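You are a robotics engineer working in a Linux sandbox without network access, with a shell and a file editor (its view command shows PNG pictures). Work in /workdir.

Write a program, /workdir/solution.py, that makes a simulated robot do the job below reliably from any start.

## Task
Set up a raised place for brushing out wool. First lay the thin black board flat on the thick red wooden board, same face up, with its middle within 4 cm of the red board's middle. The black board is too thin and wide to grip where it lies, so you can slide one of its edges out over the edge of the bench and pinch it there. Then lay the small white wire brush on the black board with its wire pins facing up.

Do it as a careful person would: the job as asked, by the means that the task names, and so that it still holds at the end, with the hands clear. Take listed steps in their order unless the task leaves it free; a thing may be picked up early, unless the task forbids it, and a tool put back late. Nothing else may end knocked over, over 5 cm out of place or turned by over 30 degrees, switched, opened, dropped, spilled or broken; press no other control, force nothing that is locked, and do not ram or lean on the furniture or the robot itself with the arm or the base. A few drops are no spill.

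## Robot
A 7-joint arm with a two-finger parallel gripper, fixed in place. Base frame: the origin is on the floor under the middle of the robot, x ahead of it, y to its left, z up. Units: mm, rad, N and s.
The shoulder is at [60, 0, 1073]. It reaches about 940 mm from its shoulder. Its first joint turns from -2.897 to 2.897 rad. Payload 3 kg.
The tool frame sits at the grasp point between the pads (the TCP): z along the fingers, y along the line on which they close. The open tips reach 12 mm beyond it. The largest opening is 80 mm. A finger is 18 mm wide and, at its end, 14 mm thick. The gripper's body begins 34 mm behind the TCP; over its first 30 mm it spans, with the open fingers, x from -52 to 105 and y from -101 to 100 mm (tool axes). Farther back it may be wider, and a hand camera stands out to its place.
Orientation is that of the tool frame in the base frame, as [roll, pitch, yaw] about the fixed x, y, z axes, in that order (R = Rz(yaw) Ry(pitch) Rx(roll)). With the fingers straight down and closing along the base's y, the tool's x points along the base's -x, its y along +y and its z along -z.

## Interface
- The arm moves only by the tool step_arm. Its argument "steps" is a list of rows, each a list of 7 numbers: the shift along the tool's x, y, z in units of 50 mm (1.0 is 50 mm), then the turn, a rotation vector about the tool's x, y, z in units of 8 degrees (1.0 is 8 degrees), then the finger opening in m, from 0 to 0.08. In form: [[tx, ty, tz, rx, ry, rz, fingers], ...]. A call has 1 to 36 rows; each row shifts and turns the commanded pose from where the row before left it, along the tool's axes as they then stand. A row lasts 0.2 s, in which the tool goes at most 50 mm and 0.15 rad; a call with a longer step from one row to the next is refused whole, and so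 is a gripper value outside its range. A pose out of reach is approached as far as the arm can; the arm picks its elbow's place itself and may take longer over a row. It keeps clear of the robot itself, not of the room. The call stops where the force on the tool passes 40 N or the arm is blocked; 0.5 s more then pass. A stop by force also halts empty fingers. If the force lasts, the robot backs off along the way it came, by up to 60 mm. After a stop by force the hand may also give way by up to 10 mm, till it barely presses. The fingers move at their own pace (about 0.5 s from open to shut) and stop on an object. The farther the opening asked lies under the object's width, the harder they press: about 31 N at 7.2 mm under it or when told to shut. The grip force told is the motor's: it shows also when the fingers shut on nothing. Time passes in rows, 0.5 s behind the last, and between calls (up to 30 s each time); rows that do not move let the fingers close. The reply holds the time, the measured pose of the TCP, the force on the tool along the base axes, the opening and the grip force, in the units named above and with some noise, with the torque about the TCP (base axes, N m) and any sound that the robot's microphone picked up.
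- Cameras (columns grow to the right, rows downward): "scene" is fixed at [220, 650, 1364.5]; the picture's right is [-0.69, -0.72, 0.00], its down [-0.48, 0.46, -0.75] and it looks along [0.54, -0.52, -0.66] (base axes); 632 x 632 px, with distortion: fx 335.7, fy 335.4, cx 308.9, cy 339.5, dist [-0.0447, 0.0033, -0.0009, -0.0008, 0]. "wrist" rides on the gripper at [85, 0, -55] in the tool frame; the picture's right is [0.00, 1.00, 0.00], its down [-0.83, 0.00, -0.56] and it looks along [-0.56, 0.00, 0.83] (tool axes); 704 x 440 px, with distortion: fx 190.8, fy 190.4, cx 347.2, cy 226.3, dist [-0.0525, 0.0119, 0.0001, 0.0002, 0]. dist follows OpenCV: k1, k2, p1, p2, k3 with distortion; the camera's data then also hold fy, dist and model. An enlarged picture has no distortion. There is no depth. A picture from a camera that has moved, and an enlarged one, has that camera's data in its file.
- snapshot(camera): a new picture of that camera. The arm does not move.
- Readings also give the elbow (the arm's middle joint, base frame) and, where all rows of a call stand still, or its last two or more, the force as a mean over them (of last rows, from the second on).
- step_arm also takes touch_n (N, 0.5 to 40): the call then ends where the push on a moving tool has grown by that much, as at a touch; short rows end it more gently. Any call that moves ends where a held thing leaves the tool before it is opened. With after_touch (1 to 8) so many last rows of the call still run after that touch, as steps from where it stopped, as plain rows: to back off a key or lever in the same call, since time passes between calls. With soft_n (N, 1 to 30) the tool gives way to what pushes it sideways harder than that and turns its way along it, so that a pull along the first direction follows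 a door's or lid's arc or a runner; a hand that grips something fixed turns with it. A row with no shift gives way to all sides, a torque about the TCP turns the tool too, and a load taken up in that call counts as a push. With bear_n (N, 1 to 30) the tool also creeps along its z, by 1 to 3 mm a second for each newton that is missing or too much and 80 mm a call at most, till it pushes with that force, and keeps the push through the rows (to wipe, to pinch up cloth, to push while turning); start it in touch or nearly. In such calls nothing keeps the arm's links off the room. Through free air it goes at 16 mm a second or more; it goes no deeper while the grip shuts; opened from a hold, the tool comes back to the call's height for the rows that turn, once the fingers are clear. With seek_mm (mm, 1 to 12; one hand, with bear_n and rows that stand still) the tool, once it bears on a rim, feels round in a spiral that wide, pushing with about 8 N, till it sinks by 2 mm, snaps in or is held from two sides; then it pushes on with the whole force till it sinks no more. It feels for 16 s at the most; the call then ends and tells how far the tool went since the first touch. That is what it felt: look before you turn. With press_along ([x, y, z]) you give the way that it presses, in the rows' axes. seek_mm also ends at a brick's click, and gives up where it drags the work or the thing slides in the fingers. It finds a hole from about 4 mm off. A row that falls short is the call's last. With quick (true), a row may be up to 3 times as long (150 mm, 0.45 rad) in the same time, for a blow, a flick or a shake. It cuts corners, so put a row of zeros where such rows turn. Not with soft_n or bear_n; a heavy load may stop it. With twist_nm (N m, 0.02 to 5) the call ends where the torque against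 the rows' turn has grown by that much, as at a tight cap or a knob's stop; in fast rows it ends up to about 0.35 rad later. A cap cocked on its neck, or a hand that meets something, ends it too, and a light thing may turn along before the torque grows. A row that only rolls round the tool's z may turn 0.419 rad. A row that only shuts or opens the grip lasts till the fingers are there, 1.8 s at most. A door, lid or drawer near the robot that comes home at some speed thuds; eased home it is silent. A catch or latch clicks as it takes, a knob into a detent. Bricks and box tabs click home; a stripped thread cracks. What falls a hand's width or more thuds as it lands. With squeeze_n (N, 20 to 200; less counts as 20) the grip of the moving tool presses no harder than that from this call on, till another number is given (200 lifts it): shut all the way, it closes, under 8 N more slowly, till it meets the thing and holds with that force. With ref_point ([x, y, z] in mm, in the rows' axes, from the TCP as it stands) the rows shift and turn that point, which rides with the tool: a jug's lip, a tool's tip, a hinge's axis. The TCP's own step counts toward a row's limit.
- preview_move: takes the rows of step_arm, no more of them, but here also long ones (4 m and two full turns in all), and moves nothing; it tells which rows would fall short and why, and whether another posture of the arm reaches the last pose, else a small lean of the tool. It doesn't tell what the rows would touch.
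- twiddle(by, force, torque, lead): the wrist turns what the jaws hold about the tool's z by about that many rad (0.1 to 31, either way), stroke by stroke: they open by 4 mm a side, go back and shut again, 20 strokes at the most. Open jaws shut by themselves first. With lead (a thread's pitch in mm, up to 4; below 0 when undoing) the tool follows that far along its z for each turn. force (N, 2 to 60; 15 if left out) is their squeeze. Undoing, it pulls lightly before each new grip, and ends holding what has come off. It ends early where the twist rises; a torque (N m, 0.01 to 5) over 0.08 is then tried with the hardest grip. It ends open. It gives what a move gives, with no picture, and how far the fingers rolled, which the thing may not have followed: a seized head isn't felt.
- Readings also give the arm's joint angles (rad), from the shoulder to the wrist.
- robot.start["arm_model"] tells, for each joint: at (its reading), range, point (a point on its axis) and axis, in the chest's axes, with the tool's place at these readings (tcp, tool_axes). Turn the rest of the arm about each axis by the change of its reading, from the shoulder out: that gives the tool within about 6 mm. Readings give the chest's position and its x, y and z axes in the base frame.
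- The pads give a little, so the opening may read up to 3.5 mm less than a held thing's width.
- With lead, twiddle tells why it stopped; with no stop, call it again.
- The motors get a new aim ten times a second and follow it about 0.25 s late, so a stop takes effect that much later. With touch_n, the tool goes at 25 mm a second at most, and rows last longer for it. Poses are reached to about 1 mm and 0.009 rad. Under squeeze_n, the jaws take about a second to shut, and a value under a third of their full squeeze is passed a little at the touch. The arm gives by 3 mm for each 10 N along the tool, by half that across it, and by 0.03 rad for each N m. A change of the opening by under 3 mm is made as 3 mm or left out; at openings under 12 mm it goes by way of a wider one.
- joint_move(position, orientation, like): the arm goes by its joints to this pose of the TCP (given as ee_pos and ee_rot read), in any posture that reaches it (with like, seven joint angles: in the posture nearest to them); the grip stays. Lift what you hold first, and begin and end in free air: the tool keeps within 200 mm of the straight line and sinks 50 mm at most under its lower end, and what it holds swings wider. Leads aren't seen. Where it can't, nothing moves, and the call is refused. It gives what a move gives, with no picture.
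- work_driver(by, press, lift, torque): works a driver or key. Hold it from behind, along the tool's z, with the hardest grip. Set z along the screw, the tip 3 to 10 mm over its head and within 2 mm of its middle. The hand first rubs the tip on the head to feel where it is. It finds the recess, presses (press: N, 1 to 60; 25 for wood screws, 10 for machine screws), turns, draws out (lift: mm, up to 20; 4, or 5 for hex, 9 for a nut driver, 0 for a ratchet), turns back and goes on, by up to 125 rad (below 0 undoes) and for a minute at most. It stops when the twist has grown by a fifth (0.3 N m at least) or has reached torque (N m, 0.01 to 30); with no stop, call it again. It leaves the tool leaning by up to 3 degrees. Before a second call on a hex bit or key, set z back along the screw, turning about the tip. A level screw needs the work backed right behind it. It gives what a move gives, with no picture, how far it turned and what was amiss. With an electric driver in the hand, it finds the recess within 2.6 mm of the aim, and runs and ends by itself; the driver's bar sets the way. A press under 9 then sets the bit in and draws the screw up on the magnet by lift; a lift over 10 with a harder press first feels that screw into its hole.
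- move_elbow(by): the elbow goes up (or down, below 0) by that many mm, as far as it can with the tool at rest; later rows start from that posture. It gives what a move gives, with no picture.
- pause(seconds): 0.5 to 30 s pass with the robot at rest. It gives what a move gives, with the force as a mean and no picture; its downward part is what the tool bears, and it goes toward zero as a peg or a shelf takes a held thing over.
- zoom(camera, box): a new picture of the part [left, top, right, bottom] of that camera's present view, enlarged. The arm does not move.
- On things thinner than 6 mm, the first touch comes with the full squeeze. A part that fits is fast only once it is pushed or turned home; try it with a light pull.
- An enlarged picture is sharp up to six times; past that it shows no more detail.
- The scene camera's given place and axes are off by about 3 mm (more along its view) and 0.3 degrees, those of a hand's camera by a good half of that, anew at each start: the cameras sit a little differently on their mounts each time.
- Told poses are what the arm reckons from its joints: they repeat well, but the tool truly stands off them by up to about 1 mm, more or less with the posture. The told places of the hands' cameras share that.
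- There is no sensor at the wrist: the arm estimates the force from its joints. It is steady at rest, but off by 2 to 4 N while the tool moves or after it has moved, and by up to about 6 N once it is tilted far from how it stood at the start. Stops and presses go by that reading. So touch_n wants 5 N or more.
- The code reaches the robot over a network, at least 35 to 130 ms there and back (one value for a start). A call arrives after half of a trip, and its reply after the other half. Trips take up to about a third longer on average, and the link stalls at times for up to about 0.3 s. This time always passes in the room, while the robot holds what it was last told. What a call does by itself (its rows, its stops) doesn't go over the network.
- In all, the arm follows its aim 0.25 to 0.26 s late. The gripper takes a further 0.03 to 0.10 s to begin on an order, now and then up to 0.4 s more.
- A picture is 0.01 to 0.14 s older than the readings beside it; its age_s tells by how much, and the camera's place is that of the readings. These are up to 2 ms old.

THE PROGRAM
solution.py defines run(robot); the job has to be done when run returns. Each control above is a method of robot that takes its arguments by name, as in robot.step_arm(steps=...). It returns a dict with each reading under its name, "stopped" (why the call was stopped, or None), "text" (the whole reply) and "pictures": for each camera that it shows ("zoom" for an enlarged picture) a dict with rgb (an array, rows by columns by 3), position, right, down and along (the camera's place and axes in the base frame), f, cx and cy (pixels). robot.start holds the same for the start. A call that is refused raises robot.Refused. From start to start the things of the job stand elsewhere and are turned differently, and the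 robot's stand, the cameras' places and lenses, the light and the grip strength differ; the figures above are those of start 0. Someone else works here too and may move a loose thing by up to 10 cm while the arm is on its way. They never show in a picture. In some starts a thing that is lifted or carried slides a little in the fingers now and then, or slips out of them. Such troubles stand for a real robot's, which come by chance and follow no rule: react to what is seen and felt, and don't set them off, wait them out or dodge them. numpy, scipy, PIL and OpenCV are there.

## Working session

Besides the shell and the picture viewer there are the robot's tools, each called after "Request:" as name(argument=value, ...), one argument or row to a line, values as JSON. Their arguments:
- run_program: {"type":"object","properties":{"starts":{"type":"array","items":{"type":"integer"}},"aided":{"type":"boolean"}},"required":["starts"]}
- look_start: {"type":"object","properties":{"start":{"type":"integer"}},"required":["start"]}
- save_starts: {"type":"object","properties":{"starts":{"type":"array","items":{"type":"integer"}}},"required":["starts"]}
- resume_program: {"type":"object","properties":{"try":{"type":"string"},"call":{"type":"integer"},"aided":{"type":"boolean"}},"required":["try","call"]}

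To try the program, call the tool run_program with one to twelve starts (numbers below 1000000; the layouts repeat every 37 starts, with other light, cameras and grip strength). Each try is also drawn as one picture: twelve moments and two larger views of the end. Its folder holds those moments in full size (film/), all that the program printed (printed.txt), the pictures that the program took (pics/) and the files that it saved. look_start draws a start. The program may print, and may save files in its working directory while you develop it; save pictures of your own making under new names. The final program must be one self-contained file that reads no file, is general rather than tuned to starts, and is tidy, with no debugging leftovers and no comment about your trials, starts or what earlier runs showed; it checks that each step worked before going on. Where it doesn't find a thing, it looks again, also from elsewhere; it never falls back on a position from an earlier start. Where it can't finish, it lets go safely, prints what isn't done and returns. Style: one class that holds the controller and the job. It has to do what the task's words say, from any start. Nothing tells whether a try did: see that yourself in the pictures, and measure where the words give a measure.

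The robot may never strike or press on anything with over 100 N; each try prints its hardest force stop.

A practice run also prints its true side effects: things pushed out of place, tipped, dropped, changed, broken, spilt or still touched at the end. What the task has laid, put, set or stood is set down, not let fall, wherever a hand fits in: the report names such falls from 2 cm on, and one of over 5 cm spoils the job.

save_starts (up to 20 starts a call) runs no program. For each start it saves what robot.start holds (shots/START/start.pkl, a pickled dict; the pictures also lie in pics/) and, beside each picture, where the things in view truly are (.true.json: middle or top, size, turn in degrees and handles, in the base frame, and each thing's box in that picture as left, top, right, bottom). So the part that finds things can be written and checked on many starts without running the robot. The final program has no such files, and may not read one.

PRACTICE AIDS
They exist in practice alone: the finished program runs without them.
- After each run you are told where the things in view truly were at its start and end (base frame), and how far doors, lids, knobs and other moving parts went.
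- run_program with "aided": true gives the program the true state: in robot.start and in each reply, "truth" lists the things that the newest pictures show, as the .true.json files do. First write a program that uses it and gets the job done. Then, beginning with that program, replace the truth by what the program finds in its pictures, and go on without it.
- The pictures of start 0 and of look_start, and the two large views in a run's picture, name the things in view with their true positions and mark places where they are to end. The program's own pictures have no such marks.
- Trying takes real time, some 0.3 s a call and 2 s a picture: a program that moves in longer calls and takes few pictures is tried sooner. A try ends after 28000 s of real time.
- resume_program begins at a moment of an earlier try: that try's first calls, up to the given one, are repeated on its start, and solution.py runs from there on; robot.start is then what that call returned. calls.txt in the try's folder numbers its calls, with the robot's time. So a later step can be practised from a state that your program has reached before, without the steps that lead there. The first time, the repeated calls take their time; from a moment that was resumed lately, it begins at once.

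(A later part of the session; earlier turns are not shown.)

```bash
cd /workdir && cp main.py solution.py && wc -l solution.py && cat solution.py | sed -n 1,400p
```

```text
952 solution.py
"""Lay the thin black board on the red board, then the wire brush on the black board.

Lengths are in mm and angles in rad, in the base frame. A thing's pose is the place of its
middle (xy), its heading (yaw) and the height of its underside (z).
"""
from collections import Counter
from itertools import product
from types import SimpleNamespace as Record

import cv2
import numpy as np
from scipy.spatial.transform import Rotation

UP = np.array([0.0, 0.0, 1.0])

# The things: their outline (anticlockwise), centre of weight and thickness, their colour, the colour
# of what may lie on them, and by how many pixels their patch of colour falls short of the outline.
CORNERS = np.array([[1, 1], [-1, 1], [-1, -1], [1, -1]], float)
BLACK = Record(half=np.array([150, 87.5]), outline=CORNERS * [150, 87.5], weight=(0, 0), thick=6,
               colour="black", cover=None, fringe=1.5)
RED = Record(half=np.array([130, 100.0]), outline=CORNERS * [130, 100], weight=(0, 0), thick=18,
             colour="red", cover="black", fringe=0.5)
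BRUSH_SIDE = np.array([[85, 7], [74, 12.5], [-24, 15.5], [-24, 37], [-54, 54], [-85, 45]])
BRUSH = Record(outline=np.concatenate([BRUSH_SIDE, BRUSH_SIDE[::-1] * [1, -1]]), weight=(-29, 0), thick=12,
               colour="white", cover=None, fringe=0.0)
PIN_FIELD = np.array([[-31, 33], [-54, 46], [-83, 38], [-83, -38], [-54, -46], [-31, -33]], float)
HEAD_MIDDLE, HEAD_WIDTH = -54.5, 60.5
HANDLE_GRIPS = ((-4, 30.0), (20, 28.8), (45, 27.3))   # places along the handle, and its width there

# The hand, in tool axes.
TIP, FINGER_HALF_WIDTH, FINGER_THICK = 12.0, 9.0, 14.0
CAMERA = np.array([85.0, 0.0, -55.0])
HAND_CORNERS = np.array([[x, y, z] for x, half_y, z in (
    (9, 20, 12), (-9, 20, 12), (22, 100, -34), (-22, 100, -34), (32, 100, -48), (-32, 100, -48),
    (-52, 20, -44), (-52, 20, -80), (85, 15, -36), (105, 15, -50)) for y in (-half_y, half_y)], float)

# The arm: modified Denavit-Hartenberg rows (a, d, alpha) and how the readings map to their angles.
LINKS = [(0, 0, 0), (0, 0, -np.pi / 2), (0, 316, np.pi / 2), (82.5, 0, np.pi / 2),
         (-82.5, 384, -np.pi / 2), (0, 0, np.pi / 2), (88, 0, np.pi / 2)]
FLANGE = (0, 207, 0, 0.75 * np.pi)
JOINT_SIGN = np.array([1, 1, 1, -1, 1, -1, 1])
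JOINT_ZERO = np.array([0, 0, 0, 0, 0, np.pi, np.pi / 4])
# Rows of balls that cover the arm: link, first and last centre, radius, count.
HULL = [(1, (0, 0, -60), (0, 0, 60), 62, 3), (2, (0, 0, -220), (0, 0, -70), 62, 3),
        (3, (0, 0, -60), (0, 0, 60), 62, 3), (4, (0, 0, -310), (0, 0, -210), 60, 3),
        (4, (0, 80, -200), (0, 80, -60), 30, 4), (4, (0, 60, 0), (0, 60, 0), 55, 1),
        (5, (0, 0, -30), (0, 0, 10), 52, 2), (6, (0, 0, -40), (0, 0, 80), 47, 4),
        (7, (0, -72, -68), (0, 72, -68), 34, 5), (7, (85, -15, -62), (85, 15, -62), 24, 2)]
BALL_LINK = np.array([link for link, _, _, _, count in HULL for _ in range(count)])
BALL_RADIUS = np.array([radius for _, _, _, radius, count in HULL for _ in range(count)])
BALL_CENTRE = np.concatenate([np.linspace(a, b, count) for _, a, b, _, count in HULL])
# The robot's own stand, from the shoulder: its top plate and its mast.
PLATE_CENTRE, PLATE_HALF = np.array([-60, 50, -353]), np.array([163, 177, 20])
MAST = np.array([-220, 173])

OVERHANG = 50.0      # how far the black board is drawn out over the bench edge
PINCH_DEPTH = 17.0   # how far inside the corner's two edges it is pinched
CLEARANCE = 18.0     # the gap under a carried thing, over the board that it goes onto
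RUN_UP = 16.0        # how far behind a side of the black board the fingers come down to push it
SKIM = 2.2           # the gap under the fingertips while they push or grip
CENTRED = 8.0        # the black board is nudged until it lies this near the red board's middle
TOLERATED = 32.0     # or, if nudging does not get it there, this near
MOST_STEPS = 24      # after so many steps the job is given up


def unit(angle):
    return np.array([np.cos(angle), np.sin(angle)])


def bearing(vector):
    return np.arctan2(vector[1], vector[0])


def turned(points, angle):
    """Points of the plane, turned about the origin."""
    return np.asarray(points, float) @ np.array([unit(angle), unit(angle + np.pi / 2)])


def wrap(angle, period=2 * np.pi):
    return (angle + period / 2) % period - period / 2


def at(xy, z):
    """Points of the plane, set at a height."""
    xy = np.asarray(xy, float)
    return np.concatenate([xy, np.broadcast_to(z, xy.shape[:-1])[..., None]], -1)


def ramp(values, zero, one):
    return np.clip((values - zero) / (one - zero), 0, 1)


def hand_down(heading, lean=0.0):
    """Fingers down, the camera on the side of the heading; the fingers lean toward that side."""
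    side = at(unit(heading), 0)
    x, z = side * np.cos(lean) + UP * np.sin(lean), side * np.sin(lean) - UP * np.cos(lean)
    return np.stack([x, np.cross(z, x), z], 1)


def tip_drop(lean):
    """How far the fingertips of a leaning hand reach below the TCP."""
    return TIP * np.cos(lean) + FINGER_HALF_WIDTH * np.sin(lean)


def hand_level(heading, side):
    """Fingers level along the heading, one above the other; the camera left (1) or right (-1)."""
    y, z = UP * side, at(unit(heading), 0)
    return np.stack([np.cross(y, z), y, z], 1)


def link_transform(a, d, alpha, angle):
    c, s, ca, sa = np.cos(angle), np.sin(angle), np.cos(alpha), np.sin(alpha)
    rows = [[c, -s, 0, a], [s * ca, c * ca, -sa, -d * sa], [s * sa, c * sa, ca, d * ca], [0, 0, 0, 1]]
    return np.stack([np.stack(np.broadcast_arrays(*row, c)[:4], -1) for row in rows], -2)


def depth_inside(thing, points):
    """How far points lie inside a thing's rectangle; below zero, outside it."""
    return np.min(thing.kind.half - np.abs(turned(points - thing.xy, -thing.yaw)), axis=-1)


def on_thing(thing, points):
    """Where points given in a thing's own axes lie."""
    return thing.xy + turned(points, thing.yaw)


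def underside(thing, points):
    """The height of a thing's underside at points of the plane."""
    return thing.z + (points - thing.xy) @ thing.slope


def outline_points(kind, spacing):
    """Points along a thing's outline, clear of its corners, and the outward normals there."""
    points, normals = [], []
    for a, b in zip(kind.outline, np.roll(kind.outline, -1, 0)):
        length = np.linalg.norm(b - a)
        along = (b - a) / length
        for distance in np.linspace(4, length - 4, max(2, int(length / spacing))):
            points.append(a + along * distance)
            normals.append([along[1], -along[0]])
    return np.array(points), np.array(normals)


def best_fit(things):
    """Of fitted poses, the one with which most of the outline agrees; None if there is none."""
    return max(filter(None, things), key=lambda thing: thing.share, default=None)


class Job:
    """The controller of the arm, what finds things in its pictures, and the job itself."""

    def __init__(self, robot):
        self.robot = robot
        model = robot.start["arm_model"]
        self.low, self.high = np.array(model["range"]).T
        self.shoulder = np.array(robot.start["chest position"]) + model["point"][0]
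        self.scene_camera = np.array(robot.start["pictures"]["scene"]["position"])
        self.opening = 0.08
        self.read(robot.start, reached=False)
        self.bench = None    # height of the bench top
        self.bench_felt = False
        self.inward = None   # direction across the bench edge, away from the robot
        self.edge = None     # where the edge lies along that direction
        self.red = self.black = self.brush = None
        self.doubted = False
        self.nudges = 0
        self.grip_tries = Counter()

    # ------------------------------------------------------------------ moving

    def read(self, reply, reached=True):
        """Takes in the readings of a reply; tells whether the tool is where it was sent."""
        self.position = np.array(reply["ee_pos"])
        self.axes = Rotation.from_euler("xyz", reply["ee_rot"]).as_matrix()
        self.joints = np.array(reply["joint angles"])
        self.gap = reply["finger_gap"]
        reached = (reached and not reply["stopped"] and np.linalg.norm(self.position - self.aim) < 4
                   and Rotation.from_matrix(self.axes.T @ self.aim_axes).magnitude() < 0.04)
        if not reached:
            self.aim, self.aim_axes = self.position, self.axes
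        return reached

    def rows(self, position, axes, speed):
        """The rows of a straight, evenly turning move from the commanded pose."""
        shift = position - self.aim
        turn = Rotation.from_matrix(self.aim_axes.T @ axes).as_rotvec()
        count = int(max(np.linalg.norm(shift) / (0.2 * speed),
                        np.linalg.norm(turn) / min(0.14, speed / 1000))) + 1
        rows = []
        for done in np.arange(count) / count:
            now = self.aim_axes @ Rotation.from_rotvec(turn * done).as_matrix()
            rows.append([*(shift @ now / count / 50).tolist(),
                         *(np.degrees(turn) / count / 8).tolist(), self.opening])
        return rows

    def move(self, position, axes=None, speed=200, touch=None):
        """Moves in a straight line, with touch only until the push grows by that force."""
        axes = self.aim_axes if axes is None else axes
        rows = self.rows(position, axes, speed)
        options = {} if touch is None else {"touch_n": touch}
        for first in range(0, len(rows), 36):
            reply = self.robot.step_arm(steps=rows[first:first + 36], **options)
            if reply["stopped"]:
                break
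        self.aim, self.aim_axes = position, axes
        return self.read(reply)

    def swing(self, position, axes, like=None):
        """Goes by the joints to a pose in free air, in a roomy posture."""
        like = self.posture(position, axes)[0] if like is None else like
        if like is None:
            return False
        try:
            reply = self.robot.joint_move(position=position.tolist(), like=like.tolist(),
                                          orientation=Rotation.from_matrix(axes).as_euler("xyz").tolist())
        except self.robot.Refused:
            return False
        self.aim, self.aim_axes = position, axes
        return self.read(reply)

    def set_fingers(self, opening):
        """Opens or shuts the fingers to so many mm and waits for them."""
        self.opening = opening / 1000
        self.read(self.robot.step_arm(steps=[[0, 0, 0, 0, 0, 0, self.opening]] * 3))

    def rise(self, height):
        """Brings the tool straight up to at least that height over the bench."""
        if self.aim[2] < self.bench + height - 5:
            self.move(at(self.aim[:2], self.bench + height))

    def travel(self, position, axes):
        """Takes the empty hand to a pose above the bench, turning it high up if it has to turn far."""
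        if Rotation.from_matrix(self.aim_axes.T @ axes).magnitude() < 0.9:
            self.rise(min(position[2] - self.bench, 90))
            if self.move(position, axes):
                return True
        self.rise(170)
        above = self.within_reach(at(position[:2], max(position[2], self.bench + 170)), axes)
        return self.swing(above, axes) and (np.allclose(above, position) or self.move(position, axes))

    def lower_to(self, height, slack, speed=10):
        """Lowers the tool gently to a height, or till it touches; tells whether it came within slack of it.

        The force reading is rough, so a touch higher up than that has to come twice.
        """
        target = at(self.aim[:2], height)
        self.move(target, speed=speed, touch=6)
        if self.position[2] > height + slack:
            self.move(self.aim + 4 * UP)
            self.move(target, speed=speed, touch=6)
        return self.position[2] <= height + slack

    def holds(self, width):
        """Whether the shut fingers hold a thing of that width; if they have come loose, they are shut again."""
        if self.gap > width + 2:
            self.set_fingers(0)
        return abs(self.gap - width) < 3.5

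    def bear(self, width, *moves):
        """Makes these moves while the fingers hold a thing of that width; tells whether they did to the end."""
        return all(self.holds(width) and self.move(*move) for move in moves) and self.holds(width)

    # -------------------------------------------------------------- kinematics

    def balls(self, joints):
        """The centres of the balls that cover the arm, for any number of postures."""
        angles = joints * JOINT_SIGN + JOINT_ZERO
        frames = [np.eye(4)]
        for number, link in enumerate(LINKS):
            frames.append(frames[-1] @ link_transform(*link, angles[..., number]))
        frames = np.stack(frames[1:] + [frames[-1] @ link_transform(*FLANGE)], -3)[..., BALL_LINK, :, :]
        return self.shoulder + frames[..., :3, 3] + np.einsum("...ij,...j->...i", frames[..., :3, :3], BALL_CENTRE)

    def postures(self, position, axes):
        """Postures that reach a pose, solved in closed form for a range of last-joint angles."""
        tool = np.eye(4)
        tool[:3, :3], tool[:3, 3] = axes, position - self.shoulder
        q7 = np.linspace(self.low[6], self.high[6], 160) + JOINT_ZERO[6]
        wrist = tool @ np.linalg.inv(link_transform(*LINKS[6], q7) @ link_transform(*FLANGE))
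        back = -np.einsum("nji,nj->ni", wrist[:, :3, :3], wrist[:, :3, 3])
        upper, offset, fore = LINKS[2][1], LINKS[3][0], LINKS[4][1]
        a, b = np.hypot(upper, offset), np.hypot(fore, offset)
        found = []
        with np.errstate(invalid="ignore"):
            q4 = (np.arctan2(upper, offset) + np.arctan2(fore, offset) - 2 * np.pi
                  + np.arccos((a * a + b * b - np.sum(back ** 2, 1)) / (2 * a * b)))
            elbow = link_transform(*LINKS[3], q4)
            forearm = elbow @ link_transform(*LINKS[4], 0.0)
            due = np.einsum("nji,nj->ni", forearm[:, :3, :3], -upper * UP - forearm[:, :3, 3])
            for bend, flip in product((1, -1), repeat=2):
                q6 = np.arctan2(back[:, 0], back[:, 1]) + bend * np.arccos(due[:, 2] / np.hypot(*back.T[:2]))
                sixth = link_transform(*LINKS[5], q6)
                q5 = bearing(due.T) - bearing(np.einsum("nij,nj->in", sixth[:, :3, :3], back))
                rest = (elbow @ link_transform(*LINKS[4], q5) @ sixth)[:, :3, :3]
                third = wrist[:, :3, :3] @ rest.transpose(0, 2, 1)
                q1 = np.arctan2(flip * third[:, 1, 2], flip * third[:, 0, 2])
                q2 = flip * np.arccos(third[:, 2, 2])
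                q3 = np.arctan2(flip * third[:, 2, 1], -flip * third[:, 2, 0])
                found.append((np.stack([q1, q2, q3, q4, q5, q6, q7], 1) - JOINT_ZERO) * JOINT_SIGN)
            middle = (self.low + self.high) / 2
            found = middle + wrap(np.concatenate(found) - middle)
        return found[np.all((found > self.low) & (found < self.high), 1)]

    def room(self, joints):
        """The room that postures leave, in mm: to what stands about, to the arm and to the joints' ends."""
        def outside(excess):
            return np.linalg.norm(np.maximum(excess, 0), axis=-1) + np.minimum(excess.max(-1), 0)

        balls = self.balls(joints)
        own = balls - self.shoulder
        plate = outside(np.abs(own - PLATE_CENTRE) - PLATE_HALF) - BALL_RADIUS
        mast = np.linalg.norm(own[..., :2] - MAST, axis=-1) - 30 - BALL_RADIUS
        trunk = np.linalg.norm(at(own[..., :2], np.maximum(own[..., 2], 0)), axis=-1) - 75 - BALL_RADIUS
        camera = np.linalg.norm(balls - self.scene_camera, axis=-1) - 30 - BALL_RADIUS
        edge = -np.inf if self.edge is None else self.edge
        across = np.zeros(balls.shape[:-1]) if self.edge is None else balls[..., :2] @ self.inward
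        bench = outside(np.stack([edge - across, balls[..., 2] - self.bench], -1)) - BALL_RADIUS
        ends = 250 * np.minimum(joints - self.low, self.high - joints)
        straight = 150 * (joints[..., 3:4] - 0.55)
        return np.concatenate([plate, mast, camera, trunk[..., BALL_LINK >= 4], bench[..., BALL_LINK < 7],
                               ends, straight], -1).min(-1)

    def posture(self, position, axes, near=None):
        """A roomy posture for a pose, near a given or else a relaxed one, and the room it leaves."""
        found = self.postures(position, axes)
        if near is None:
            near = np.array([bearing(position - self.shoulder), 0.4, 0, 2, 0, 1, -0.8])
        else:
            found = found[np.abs(found - near).max(1) < 1.3]
        if not len(found):
            return None, -np.inf
        room = self.room(found)
        best = np.argmax(np.minimum(room, 60) - 25 * np.linalg.norm(found - near, axis=1))
        return found[best], room[best]

    def room_along(self, poses):
        """The posture in which to begin a path through these poses, and the least room on the way."""
        first, least = self.posture(*poses[0])
        posture = first
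        for pose in poses[1:]:
            if least > 0:
                posture, room = self.posture(*pose, posture)
                least = min(least, room)
        return first, least

    def within_reach(self, position, axes):
        """The nearest place on the line from the shoulder at which the arm holds these axes with ease."""
        outward = at(unit(bearing(position - self.shoulder)), 0)
        sense = -1 if (position - self.shoulder) @ outward > 500 else 1
        for shift in range(0, 400, 20):
            if self.posture(position + sense * shift * outward, axes)[1] > 40:
                return position + sense * shift * outward
        return position

    # ------------------------------------------------------------------ seeing

    def picture(self, camera):
        return self.prepare(self.robot.snapshot(camera=camera)["pictures"][camera], camera)

    def prepare(self, picture, camera):
        """Adds colour maps to a picture: 1 where a colour is, -1 where not, 0 where the robot hides it."""
        view = Record(**picture)
        r, g, b = np.moveaxis(cv2.GaussianBlur(view.rgb.astype(np.float32), (0, 0), 0.6), -1, 0)
        view.value = np.maximum(np.maximum(r, g), b)
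        saturation = (r - b) / (view.value + 8)
        yellowness = (g - b) / np.maximum(r - b, 8)
        yellow = ramp(yellowness, 0.2, 0.34)
        wood_saturation = max(0.5, np.percentile(saturation * yellow, 85))
        view.seen = self.unhidden(view, camera)
        maps = {"red": (1 - yellow) * ramp((r - g) / (view.value + 8), 0.17, 0.26) * ramp(r - g, 8, 18),
                "black": ramp(view.value, 120, 85) * ramp((r - b) / (view.value + 45), 0.34, 0.22),
                "white": ramp(view.value, 85, 125) * ramp(saturation, 0.46, 0.28) * ramp(r - g, 55, 35),
                "wood": yellow * ramp(saturation / wood_saturation, 0.64, 0.82)}
        view.maps = {name: (2 * share - 1) * view.seen for name, share in maps.items()}
        return view

    def unhidden(self, view, camera):
        """1 for the pixels that the robot itself does not cover."""
        seen = np.ones(view.rgb.shape[:2], np.float32)
        if camera == "wrist":
            for side, (thick, front, back) in product((1, -1), ((17, 14, -10), (30, -8, -36))):
                box = np.array(list(product((-13, 13), side * (self.gap / 2 + np.array([-3, thick])), (front, back))))
                pixels = self.project(view, self.position + box @ self.axes.T)
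                cv2.fillConvexPoly(seen, cv2.convexHull(pixels.astype(np.int32)), 0)
            seen[int(self.project(view, self.position + self.axes @ [25, 0, -33])[1]):] = 0
        else:
            balls = self.balls(self.joints)
            depths = (balls - view.position) @ view.along
            for pixel, depth, radius in zip(self.project(view, balls), depths, BALL_RADIUS):
                if depth > radius:
                    cv2.circle(seen, pixel.astype(int).tolist(), int(view.f * (radius + 12) / depth), 0, -1)
        return seen

    @staticmethod
    def project(view, points):
        """The pixels of points; far off the picture for those that the camera cannot face."""
        offset = points - view.position
        depth = np.maximum(offset @ view.along, 1e-3)
        x, y = offset @ view.right / depth, offset @ view.down / depth
        facing = x * x + y * y < 7
```

```bash
cd /workdir && sed -n 400,700p solution.py
```

```text
        facing = x * x + y * y < 7
        x, y = np.where(facing, x, 0), np.where(facing, y, 0)
        k1, k2, p1, p2, k3 = getattr(view, "dist", np.zeros(5))
        square = x * x + y * y
        gain = 1 + square * (k1 + square * (k2 + square * k3))
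        u = view.cx + view.f * (x * gain + 2 * p1 * x * y + p2 * (square + 2 * x * x))
        v = view.cy + getattr(view, "fy", view.f) * (y * gain + p1 * (square + 2 * y * y) + 2 * p2 * x * y)
        return np.where(facing[..., None], np.stack([u, v], -1), -1000)

    def sample(self, view, image, points):
        """An image's values at a two-dimensional array of points; 0 off the picture."""
        return cv2.remap(image, self.project(view, points).astype(np.float32), None, cv2.INTER_LINEAR)

    @staticmethod
    def grid(centre, reach, step):
        ticks = np.arange(-round(reach / step), round(reach / step) + 1) * step
        return centre + np.stack(np.meshgrid(ticks, ticks), -1)

    def evidence(self, view, kind, covered):
        """The colour map of a thing; where it shows what may lie on the thing, at least that value."""
        image = view.maps[kind.colour]
        if kind.cover is None:
            return image
        return np.where(image + view.maps[kind.cover] > -1, np.maximum(image, covered), image)

    def match(self, view, kind, heights, centre, reach):
        """The best rough pose of a thing: most of its colour inside its outline, least around it."""
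        step = 4.0 if kind is BRUSH else 8.0
        size = int(np.linalg.norm(kind.outline, axis=1).max() / step) + 5
        places = self.grid(centre, reach + size * step, step)
        image = self.evidence(view, kind, 0)
        tops = [self.sample(view, image, at(places, z + kind.thick)) for z in heights]
        best = Record(score=-np.inf)
        for yaw in np.radians(np.arange(0, 360 if kind is BRUSH else 180, 7.5)):
            def filled(outline):
                corners = np.round(16 * (turned(outline, yaw) / step + size)).astype(np.int32)
                return cv2.fillPoly(np.zeros((2 * size + 1,) * 2, np.float32), [corners], 1, shift=4)

            body = filled(kind.outline)
            around = cv2.dilate(body, np.ones((7, 7))) - body
            if kind is BRUSH:
                body = body - filled(PIN_FIELD)
            for z, top in zip(heights, tops):
                scores = cv2.matchTemplate(top, body / body.sum() - around / around.sum(), cv2.TM_CCORR)
                _, score, _, (column, row) = cv2.minMaxLoc(scores)
                if score > best.score:
                    best = Record(kind=kind, xy=places[row + size, column + size], yaw=yaw, z=z,
                                  slope=np.zeros(2), score=score)
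        return best

    def fit(self, view, thing, free_height=False):
        """A thing's pose, fitted to the ends of its colour near a rough one; None if they do not fit.

        Besides its place and heading, either its height or the fringe of its colour is fitted.
        """
        kind, thing = thing.kind, Record(**vars(thing))
        own, whole = self.evidence(view, kind, -1), self.evidence(view, kind, 1)
        local, local_normals = outline_points(kind, 2.0)
        across, fringe = np.linspace(-1, 1, 21), kind.fringe
        for reach in (9, 6, 4, 4, 4) if kind is BRUSH else (20, 14, 9, 6, 6, 6):
            points, normals = on_thing(thing, local), turned(local_normals, thing.yaw)
            away = np.sum(normals * (points - view.position[:2]), 1)
            heights = underside(thing, points) + kind.thick * (
                np.where(away > 0, 0.8, 0.4) if kind is BRUSH else away > 0)
            pixel = 1 / np.maximum(1e-3, np.linalg.norm(
                self.project(view, at(points + normals, heights)) - self.project(view, at(points, heights)), axis=1))
            span = np.maximum(reach, 2.5 * pixel)
            lines = at(points[:, None] + (span[:, None] * across)[..., None] * normals[:, None], heights[:, None])
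            values, own_values = self.sample(view, whole, lines), self.sample(view, own, lines)
            covered = (own_values.max(1) < 0.3) & (values.max(1) > 0.5) | (values - own_values)[:, -1].astype(bool)
            in_view = self.sample(view, view.seen, lines).min(1) > 0.99
            visible = in_view & ~covered
            crisp = visible & (values[:, :2].mean(1) > 0.5) & (values[:, -2:].mean(1) < -0.5)
            if crisp.sum() < 30:
                return None
            offsets = span * (values[:, 1:] + values[:, :-1]).mean(1) / 2 + fringe * pixel
            slopes = np.column_stack([normals, np.sum(normals * turned(points - thing.xy, np.pi / 2), 1) / 100,
                                      away / (view.position[2] - heights) if free_height else pixel])
            prior = np.diag([0.05, 0.05, 0.05, 0.05 if free_height else 10])
            weights = crisp * 1.0
            for _ in range(6):
                change = np.linalg.solve(slopes.T @ (slopes * weights[:, None]) + prior,
                                         slopes.T @ (weights * offsets))
                misfit = (offsets - slopes @ change) / np.maximum(1.5, 0.7 * pixel)
                weights = crisp / (1 + misfit ** 2)
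            thing.xy, thing.yaw = thing.xy + change[:2], thing.yaw + change[2] / 100
            if free_height:
                thing.z += change[3]
            else:
                fringe = np.clip(fringe - change[3], kind.fringe - 1.2, kind.fringe + 1.2)
        agreeing = crisp & (np.abs(misfit) < 1.6)
        thing.share, thing.in_view = agreeing.sum() / visible.sum(), in_view.mean()
        support = np.linalg.eigvalsh(normals[agreeing].T @ normals[agreeing])[0]
        return thing if support > 4 and agreeing.sum() > 0.6 * crisp.sum() else None

    def find(self, view, kind, heights, centre, reach, free_height=False):
        """Finds a thing at one of these heights, within reach of a place; None if it is not seen."""
        rough = self.match(view, kind, heights, centre, reach)
        return self.fit(view, rough, free_height) if rough.score > 0.8 else None

    def find_edge(self, view):
        """The bench edge: the straight end of the wood between the boards and the robot."""
        middle = (self.red.xy + self.black.xy) / 2
        depths, lengths = np.arange(-450.0, 0.0, 3), np.arange(-420.0, 420.0, 6)

        def wood(angle, origin, depths):
            places = origin + turned(np.stack(np.meshgrid(depths, lengths), -1), angle)
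            return self.sample(view, view.maps["wood"], at(places, self.bench))

        def best_line(angle):
            profile = wood(angle, middle, depths).mean(0)
            steps = np.convolve(profile, [0.5, 0.5, -0.2, -0.2, -0.2, -0.2, -0.2], "valid")
            return steps.max(), angle, depths[np.argmax(steps) + 5]

        outward = bearing(middle - self.shoulder[:2])
        score, angle, depth = max(best_line(outward + turn) for turn in np.radians(np.arange(-70, 70, 0.7)))
        origin = middle + depth * unit(angle)
        for reach in (9.0, 6.0, 6.0):
            values = wood(angle, origin, np.linspace(-reach, reach, 21))
            crisp = (values[:, -2:].mean(1) > 0.5) & (values[:, :2].mean(1) < -0.5) & np.all(values != 0, 1)
            if score < 0.6 or crisp.sum() < 30:
                return False
            offsets, weights = -reach * values.mean(1), crisp * 1.0
            for _ in range(5):
                line = np.polyfit(lengths, offsets, 1, w=weights)
                weights = crisp / np.hypot(1, offsets - np.polyval(line, lengths))
            origin, angle = origin + line[1] * unit(angle), angle - line[0]
        self.inward, self.edge = unit(angle), origin @ unit(angle)
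        return True

    def rests(self, thing, bases, slack):
        """The ways in which a thing may rest at its place: on the bench, flat on a base or leaning on its edge.

        Where it overlaps the lowest base by less than the slack, it may lean or lie on the bench against it.
        """
        outline = on_thing(thing, outline_points(thing.kind, 10)[0])
        weight = on_thing(thing, thing.kind.weight)
        rests = [dict(z=self.bench, slope=np.zeros(2), base=None, leans=False)]
        overlaps = [depth_inside(base, outline).max() for base in bases]
        for base, overlap in zip(bases, overlaps):
            top = base.z + base.kind.thick
            local = turned(weight - base.xy, -base.yaw)
            axis = np.argmax(np.abs(local) - base.kind.half)
            outward = np.sign(local[axis]) * unit(base.yaw + axis * np.pi / 2)
            brink = base.xy + base.kind.half[axis] * outward
            if depth_inside(base, weight) > 0:
                rests.append(dict(z=top, slope=np.zeros(2), base=base.kind, leans=False))
            elif overlap > 0:
                slope = outward * (self.bench - top) / np.max((outline - brink) @ outward)
                rests.append(dict(z=top + (thing.xy - brink) @ slope, slope=slope, base=None, leans=True))
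        highest = max(rests, key=lambda rest: rest["z"] + (weight - thing.xy) @ rest["slope"])
        likely = [rests[0], highest] if highest["leans"] and overlaps[0] < slack else [highest]
        return [Record(**{**vars(thing), **rest}) for rest in likely]

    def refit(self, view, thing, bases):
        """Fits a thing's pose near a rough one, resting in the way that fits best; None if none fits."""
        for slack in (25, 8):
            thing = thing and best_fit(self.fit(view, rest) for rest in self.rests(thing, bases, slack))
        return thing

    def locate(self, view, kind, bases, centre, reach):
        """Finds a thing that rests on the bench or on these bases, within reach of a place; else None."""
        rough = [self.match(view, kind, [z], centre, reach) for z in self.bench + np.array([0, 11, 22])]
        found = [self.refit(view, thing, bases) for thing in rough if thing.score > 0.8]
        return best_fit(thing for thing in found if thing and thing.share > 0.45 and thing.in_view > 0.6)

    def floor(self, points):
        """The height of what lies highest under these points: the bench or one of the boards."""
        return max([self.bench] + [board.z + board.kind.thick for board in (self.red, self.black)
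                                   if depth_inside(board, points).max() > -3])

    def pins_up(self, view):
        """Whether the brush's head shows its field of pins, darker than the handle, and not its white back."""
        def brightness(spots, height):
            places = on_thing(self.brush, spots)
            return self.sample(view, view.value * view.seen, at(places, underside(self.brush, places) + height))

        head = brightness(self.grid(np.array([HEAD_MIDDLE, 0]), 14, 2.0), 20)
        handle = brightness(np.linspace([[-15, 0]], [[75, 0]], 30), BRUSH.thick)
        return 0 < np.median(head) < 0.8 * np.percentile(handle, 75)

    def look_from(self, place, height=290, tilt=0.35):
        """A picture by the hand camera from above a place, or from as near to there as the arm gets."""
        outward = bearing(place - self.shoulder[:2]) if self.edge is None else bearing(self.inward)
        axes = hand_down(outward + np.pi, tilt)
        self.opening = 0.08
        self.travel(self.within_reach(at(place, self.bench + height) - axes @ CAMERA, axes), axes)
        return self.picture("wrist")

    def lookouts(self, place):
        """A place to look from, followed by others around it."""
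        return [place] + [place + 130 * unit(angle) for angle in np.radians([0, 90, 180, 270])]

    # ----------------------------------------------------------- finding things

    def spot_red(self):
        """Finds roughly where the red board lies and, by its size, how high; turns the arm if need be."""
        views = [self.prepare(self.robot.start["pictures"][camera], camera) for camera in ("wrist", "scene")]
        level = self.position[2]
        heights = np.arange(level - 420, level - 120, 30)
        for turn in (0.8, 0.0, -0.8, -1.6, 1.6, None):
            red, view = max(((self.match(view, RED, heights, self.shoulder[:2], 900), view) for view in views),
                            key=lambda pair: pair[0].score)
            if red.score > 1.55:
                self.red = self.fit(view, red, free_height=True) or red
                self.bench = max(self.red.z, level - 310)
                return True
            if turn is not None:
                for angle in np.linspace(bearing(self.aim - self.shoulder), turn, 5)[1:]:
                    self.move(at(self.shoulder[:2] + 460 * unit(angle), level), hand_down(angle + np.pi))
                views = [self.picture("wrist"), self.picture("scene")]
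        return False

    def survey(self):
        """Finds both boards and the bench's height and edge."""
        if not self.spot_red():
            return False
        place = self.red.xy
        for number in range(8):
            view = self.look_from(self.lookouts(place)[max(0, number - 3)])
            heights = self.bench + np.arange(-120, 121, 30)
            red = self.find(view, RED, heights, self.red.xy, 250, free_height=True)
            if not red:
                continue
            self.red, place = red, red.xy
            if red.in_view < 0.85 or red.share < 0.75:
                continue
            self.bench = red.z
            self.black = self.find(view, BLACK, [self.bench], red.xy, 700)
            if self.black:
                place = (red.xy + self.black.xy) / 2
                if self.black.in_view > 0.8 and self.find_edge(view):
                    return True
        return False

    def look_at_boards(self):
        """Measures both boards anew from above."""
        for place in self.lookouts((self.red.xy + self.black.xy) / 2):
            view = self.look_from(place)
            if self.see_boards(view):
                return view
        return None

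    def see_boards(self, view):
        """Takes both boards' poses from a picture, if it shows them well enough."""
        self.red.z = self.bench
        red = self.fit(view, self.red)
        if not red or red.share < 0.7:
            red = self.find(view, RED, [self.bench], self.red.xy, 250)
        black = red and self.locate(view, BLACK, [red], self.black.xy, 450)
        if black:
            self.red, self.black = red, black
        return bool(black)

    def see_brush(self, view, centre, reach):
        """Takes the brush's pose from a picture, if it shows the brush within reach of a place."""
        brush = self.locate(view, BRUSH, [self.red, self.black], centre, reach)
        self.brush = brush or self.brush
        return bool(brush)

    def look_for_brush(self, view):
        """Finds the brush, pins up, in this picture or else in others: of where it was, and of all the bench."""
        def shown(view):
            return self.see_brush(view, view.position[:2], 450) and self.pins_up(view)

        if shown(view):
            return True
        behind = self.red.xy + 130 * self.inward
        along = turned(self.inward, np.pi / 2)
        places = [self.brush.xy - 60 * self.inward] if self.brush else []
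        places += [behind + shift * along for shift in (-200, 200, -450, 0)]
        return any(shown(self.look_from(place, 260, 0.0)) for place in places)

    # --------------------------------------------------------- the black board

    @staticmethod
    def facing(board, direction):
        """The board's axis nearest to a direction: its heading, and the half sizes along and across it."""
        quarter = round(wrap(bearing(direction) - board.yaw) / (np.pi / 2))
        return board.yaw + quarter * np.pi / 2, *np.roll(board.kind.half, quarter)

    def pushing_pose(self, tips, heading, lean):
        """Where the tool stands with its fingertips at a place, side by side across a heading.

        The camera is on the side nearer to the robot.
        """
        side = heading + np.pi * (unit(heading) @ (self.black.xy - self.shoulder[:2]) > 0)
        return tips + at(-TIP * np.sin(lean) * unit(side), tip_drop(lean)), hand_down(side, lean)

    def shove(self, direction, goal, goal_heading):
        """Sets both fingertips behind a side of the black board and slides it to a goal and a heading.

        If that side lies on the bench, the tips first feel for the bench. The hand leans as far as
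        the arm needs it to. If a close look casts doubt on the board's place, it is first measured anew.
        """
        heading, depth, _ = self.facing(self.black, direction)
        tips = at(self.black.xy - (depth + FINGER_HALF_WIDTH + RUN_UP) * unit(heading),
                  self.bench + (RED.thick if self.black.base else 0))
        poses = [self.pushing_pose(tips, heading, lean) for lean in np.radians([0, 8, 16, 24, 32])]
        start, axes = max(poses, key=lambda pose: min(20, self.room_along([(pose[0] + 70 * UP, pose[1]), pose])[1]))
        self.opening = 0.08
```

```bash
cd /workdir && sed -n 700,960p solution.py
```

```text
        self.opening = 0.08
        if not self.travel(start + 70 * UP, axes):
            return
        seen = self.fit(self.picture("wrist"), self.black)
        self.doubted = not self.doubted and (not seen or np.linalg.norm(seen.xy - self.black.xy) > RUN_UP)
        if self.doubted or not self.move(start + 22 * UP, speed=100):
            return
        if not self.black.base and tips[:2] @ self.inward > self.edge + 15:
            self.lower_to(start[2] - 12, 17, speed=5)
            error = self.position[2] - start[2]
            if error > 11:
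                return
            self.bench, self.bench_felt, start = self.bench + error, True, start + error * UP
            self.move(start + SKIM * UP)
        elif not self.lower_to(start[2] + SKIM, 1.5):
            return
        turn = Rotation.from_rotvec(UP * wrap(goal_heading - heading)).as_matrix()
        reach = turn @ (start - at(self.black.xy - RUN_UP * unit(heading), 0))
        self.move(at(goal, SKIM) + reach, turn @ axes, speed=45)
        self.move(self.aim - at(5 * unit(goal_heading), 0), speed=45)

    def slide_out(self):
        """Draws the black board by its far side till its near side juts out over the bench edge."""
        black = self.black
        _, depth, _ = self.facing(black, -self.inward)
        goal = black.xy + (self.edge - OVERHANG + depth - black.xy @ self.inward) * self.inward
        self.shove(-self.inward, goal, bearing(-self.inward))

    def plan_carry(self):
        """Chooses the corner to pinch and where to set the board down; None if no corner juts out."""
        black, red, plans = self.black, self.red, []
        heading, depth, breadth = self.facing(black, self.inward)
        for side, slant, turn, short in product((1, -1), np.radians([25, 35, 45, 55]),
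                                                np.radians([0, 10, 20, 30]), (0, 25, 50, 75)):
            corner = turned([PINCH_DEPTH - depth, side * (PINCH_DEPTH - breadth)], heading)
            pick_axes = hand_level(heading + side * slant, side)
            put_axes = hand_level(heading + side * (slant - turn), side)
            pick = black.xy + corner
            if pick @ self.inward + self.hand_front(pick_axes) > self.edge - 7:
                continue
            corner = turned(corner, -side * turn)
            put = red.xy + corner + short * turned(self.inward, -side * np.pi / 2)
            put += min(0, self.edge - 13 - self.hand_front(put_axes) - put @ self.inward) * self.inward
            margin = depth_inside(red, put - corner)
            merit = min(margin, 36) - 0.12 * short - 12 * turn - 3 * abs(slant - 0.6)
            plans.append(Record(merit=merit, margin=margin, side=side, pick_axes=pick_axes, put_axes=put_axes,
                                pick=at(pick, underside(black, pick) + BLACK.thick / 2 + 0.5),
                                put=at(put, self.bench + RED.thick + BLACK.thick / 2)))
        best = None
        for plan in sorted(plans, key=lambda plan: -plan.merit):
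            if plan.margin < (15 if black.leans else -50) or best and plan.merit < best.merit:
                continue
            path = [(position, plan.put_axes) for position in np.linspace(plan.pick, plan.put, 4)]
            plan.posture, room = self.room_along([(plan.pick, plan.pick_axes)] + path)
            plan.merit -= max(0, 50 - room)
            if room > 20 and (best is None or plan.merit > best.merit):
                best = plan
        return best

    def hand_front(self, axes):
        """How far the hand reaches beyond the TCP toward the bench."""
        return np.max((HAND_CORNERS @ axes.T)[:, :2] @ self.inward)

    def carry(self, plan):
        """Pinches the jutting corner, carries the board low over the red one and sets it down on it.

        If the carry fails with the board still in the fingers, it is set back where it was.
        """
        aside = at(turned(self.inward, -plan.side * np.pi / 2), 0)
        outside = plan.pick - 55 * plan.pick_axes[:, 2]
        above = at(outside[:2], self.bench + 180)
        self.opening = 0.044
        self.rise(180)
        if not self.swing(above, plan.pick_axes, self.posture(above, plan.pick_axes, plan.posture)[0]):
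            return
        if self.move(outside) and self.move(plan.pick, speed=50):
            self.set_fingers(0)
            over = plan.put + CLEARANCE * UP
            lifted = at(plan.pick[:2], over[2])
            abreast = over + aside * ((lifted - over) @ aside)
            if self.bear(BLACK.thick, (lifted, plan.pick_axes, 40), (abreast, plan.put_axes, 50),
                         (over, plan.put_axes, 50)):
                self.lower_to(plan.put[2] - 0.5, 3)
            elif self.gap > 2:
                self.move(at(plan.pick[:2], self.aim[2]), plan.pick_axes, 50)
                self.move(plan.pick, speed=15)
            if self.gap > 2:
                self.set_fingers(44)
        self.move(self.aim + 70 * aside - at(12 * self.inward, 0), speed=100)
        self.move(at(outside[:2], self.aim[2]) + 30 * aside)
        self.move(above, plan.pick_axes)

    def centre(self):
        """Nudges the black board toward the red board's middle, across the bench edge first."""
        black, red = self.black, self.red
        ahead = unit(self.facing(red, self.inward)[0])
        along = turned(ahead, np.pi / 2)
        miss = red.xy - black.xy
        if abs(miss @ ahead) < 6:
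            ahead, along = along, ahead
        ahead = ahead * np.sign(miss @ ahead)
        drift = np.clip(miss @ along, -0.25 * (miss @ ahead), 0.25 * (miss @ ahead))
        goal = black.xy + (miss @ ahead) * ahead + drift * along
        self.nudges += 1
        self.shove(ahead, goal, bearing(ahead))

    def push_uphill(self):
        """Pushes the black board, which leans on the red one, by its low side till it lies on the red one."""
        black = self.black
        uphill = unit(bearing(black.slope))
        goal = black.xy + (45 - depth_inside(self.red, black.xy)) * uphill
        self.shove(uphill, goal, self.facing(black, uphill)[0])

    def lay_board(self):
        """Takes the next step that brings the black board onto the red one."""
        plan = self.bench_felt and self.plan_carry()
        if plan:
            self.carry(plan)
        elif self.black.leans:
            self.push_uphill()
        else:
            self.slide_out()

    # --------------------------------------------------------------- the brush

    def grip_pose(self, grip, brush):
        """Where the tool stands to take a brush with this grip, the fingertips just above its underside."""
        spot = on_thing(brush, grip.spot)
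        height = underside(brush, spot) + SKIM + tip_drop(grip.lean)
        return at(spot, height), hand_down(brush.yaw + grip.heading, grip.lean)

    def tip_gap(self, grip):
        """The gap that a grip of the brush leaves between the fingertips and what lies under them."""
        position, axes = self.grip_pose(grip, self.brush)
        tips = position + at(CORNERS * [FINGER_HALF_WIDTH, grip.opening / 2 + FINGER_THICK], TIP) @ axes.T
        return tips[:, 2].min() - self.floor(tips[:, :2])

    def choose_grip(self):
        """Chooses a grip that the arm reaches and the boards leave room for; None if there is none.

        The handle near the head is best. Farther off, the hand leans and takes a wing of the head.
        A grip that has been tried twice gives way to others.
        """
        grips = []
        for lean in np.radians([0, 10, 20, 30, 38, 45]):
            ahead = TIP * np.sin(lean)
            for (place, width), way in product(HANDLE_GRIPS, (1, -1)):
                grips.append(Record(spot=[place + ahead, 0], heading=np.pi * (way < 0), lean=lean, width=width,
                                    opening=54, merit=-0.6 * place - 40 * lean - 3 * (way > 0)))
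            for side, way in product((1, -1), (1, -1) if lean == 0 else (1,)):
                spot = [HEAD_MIDDLE, -side * (22 + ahead + FINGER_HALF_WIDTH * np.cos(lean))]
                grips.append(Record(spot=spot, heading=way * side * np.pi / 2, lean=lean, width=HEAD_WIDTH,
                                    opening=80, merit=-15 - 25 * lean))
        for number, grip in enumerate(grips):
            grip.number = number
            grip.merit -= 20 * (self.grip_tries[number] // 2)
        best = None
        for grip in sorted(grips, key=lambda grip: -grip.merit):
            if best and grip.merit < best.merit:
                break
            room, gap = self.posture(*self.grip_pose(grip, self.brush))[1], self.tip_gap(grip)
            grip.merit -= max(0, 45 - room) + 2 * max(0, gap - SKIM)
            if room > 10 and gap > -2 and (not best or grip.merit > best.merit):
                best = grip
        return best

    def reach_brush(self):
        """Brings the open fingers just above the brush, following it if it is moved; gives the grip, or None."""
        for _ in range(6):
            grip, expected = self.choose_grip(), self.brush
            if grip is None:
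                return None
            self.grip_tries[grip.number] += 1
            self.opening = grip.opening / 1000
            position, axes = self.grip_pose(grip, expected)
            if not self.travel(position - 75 * axes[:, 2], axes):
                return None
            if not self.see_brush(self.picture("wrist"), expected.xy, 150):
                return None
            if np.linalg.norm(self.brush.xy - expected.xy) < 12 and self.tip_gap(grip) > -2:
                position, axes = self.grip_pose(grip, self.brush)
                self.move(position + 33 * UP, axes, speed=100)
                seen = self.refit(self.picture("wrist"), self.brush, [self.red, self.black])
                if seen and seen.share > 0.4 and np.linalg.norm(seen.xy - self.brush.xy) < 6:
                    return grip
        return None

    def lay_brush(self):
        """Grips the brush, carries it low to the middle of the black board and sets it down there.

        If its rim may lie under the board's overhang, it is drawn clear before it is lifted.
        """
        grip = self.reach_brush()
        if grip is None:
            return
        brush, black = self.brush, self.black
        goal = Record(xy=black.xy, yaw=brush.yaw + wrap(black.yaw - brush.yaw, np.pi),
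                      z=black.z + BLACK.thick, slope=np.zeros(2))
        (pick, pick_axes), (put, put_axes) = self.grip_pose(grip, brush), self.grip_pose(grip, goal)
        outline = on_thing(brush, outline_points(BRUSH, 10)[0])
        height = pick[2] + goal.z + CLEARANCE - underside(brush, outline).min()
        clear, moves = pick[:2], []
        if brush.base is None and -12 < depth_inside(black, outline).max() < 25:
            clear = clear + 30 * unit(bearing(brush.xy - black.xy))
            moves.append((at(clear, pick[2] + 2), pick_axes, 40))
        moves += [(at(clear, height), pick_axes, 60), (at(put[:2], height), put_axes, 110)]
        if self.lower_to(pick[2], 5):
            self.set_fingers(0)
            if self.bear(grip.width, *moves):
                self.lower_to(put[2] - 1, 4)
            elif self.holds(grip.width):
                self.lower_to(pick[2], 4)
            self.set_fingers(grip.opening)
        self.move(self.aim + 40 * UP, speed=80)

    def brush_is_laid(self):
        outline = on_thing(self.brush, BRUSH.outline)
        return self.brush.base is BLACK and depth_inside(self.black, outline).min() > 12

    # ----------------------------------------------------------------- the job

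    def assess(self):
        """Looks at the work; gives the step that is due, if there is one, and what is not done."""
        view = self.look_at_boards()
        if view is None:
            return None, "the boards are no longer seen, so neither step is confirmed"
        miss = np.linalg.norm(self.black.xy - self.red.xy)
        if self.black.base is None:
            return self.lay_board, "the black board does not lie on the red board, nor the brush on it"
        if miss > (TOLERATED if self.brush else np.interp(self.nudges, (2, 6), (CENTRED, TOLERATED))):
            return self.centre, f"the black board lies {miss:.0f} mm off the red board's middle"
        if not self.look_for_brush(view):
            return None, "the brush is not laid, as it was not found lying with its pins up"
        if not self.brush_is_laid():
            return self.lay_brush, "the brush does not lie on the black board"
        return None, None

    def work(self):
        """Looks, takes the step that is due and looks again, till the job is done; tells what is not done."""
        if not self.survey():
            return "neither step, as the boards or the bench edge were not found"
        step, undone = self.assess()
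        for _ in range(MOST_STEPS):
            if step is None:
                break
            step()
            step, undone = self.assess()
        return undone


def run(robot):
    undone = Job(robot).work()
    print("Done." if undone is None else f"Not done: {undone}.")
```

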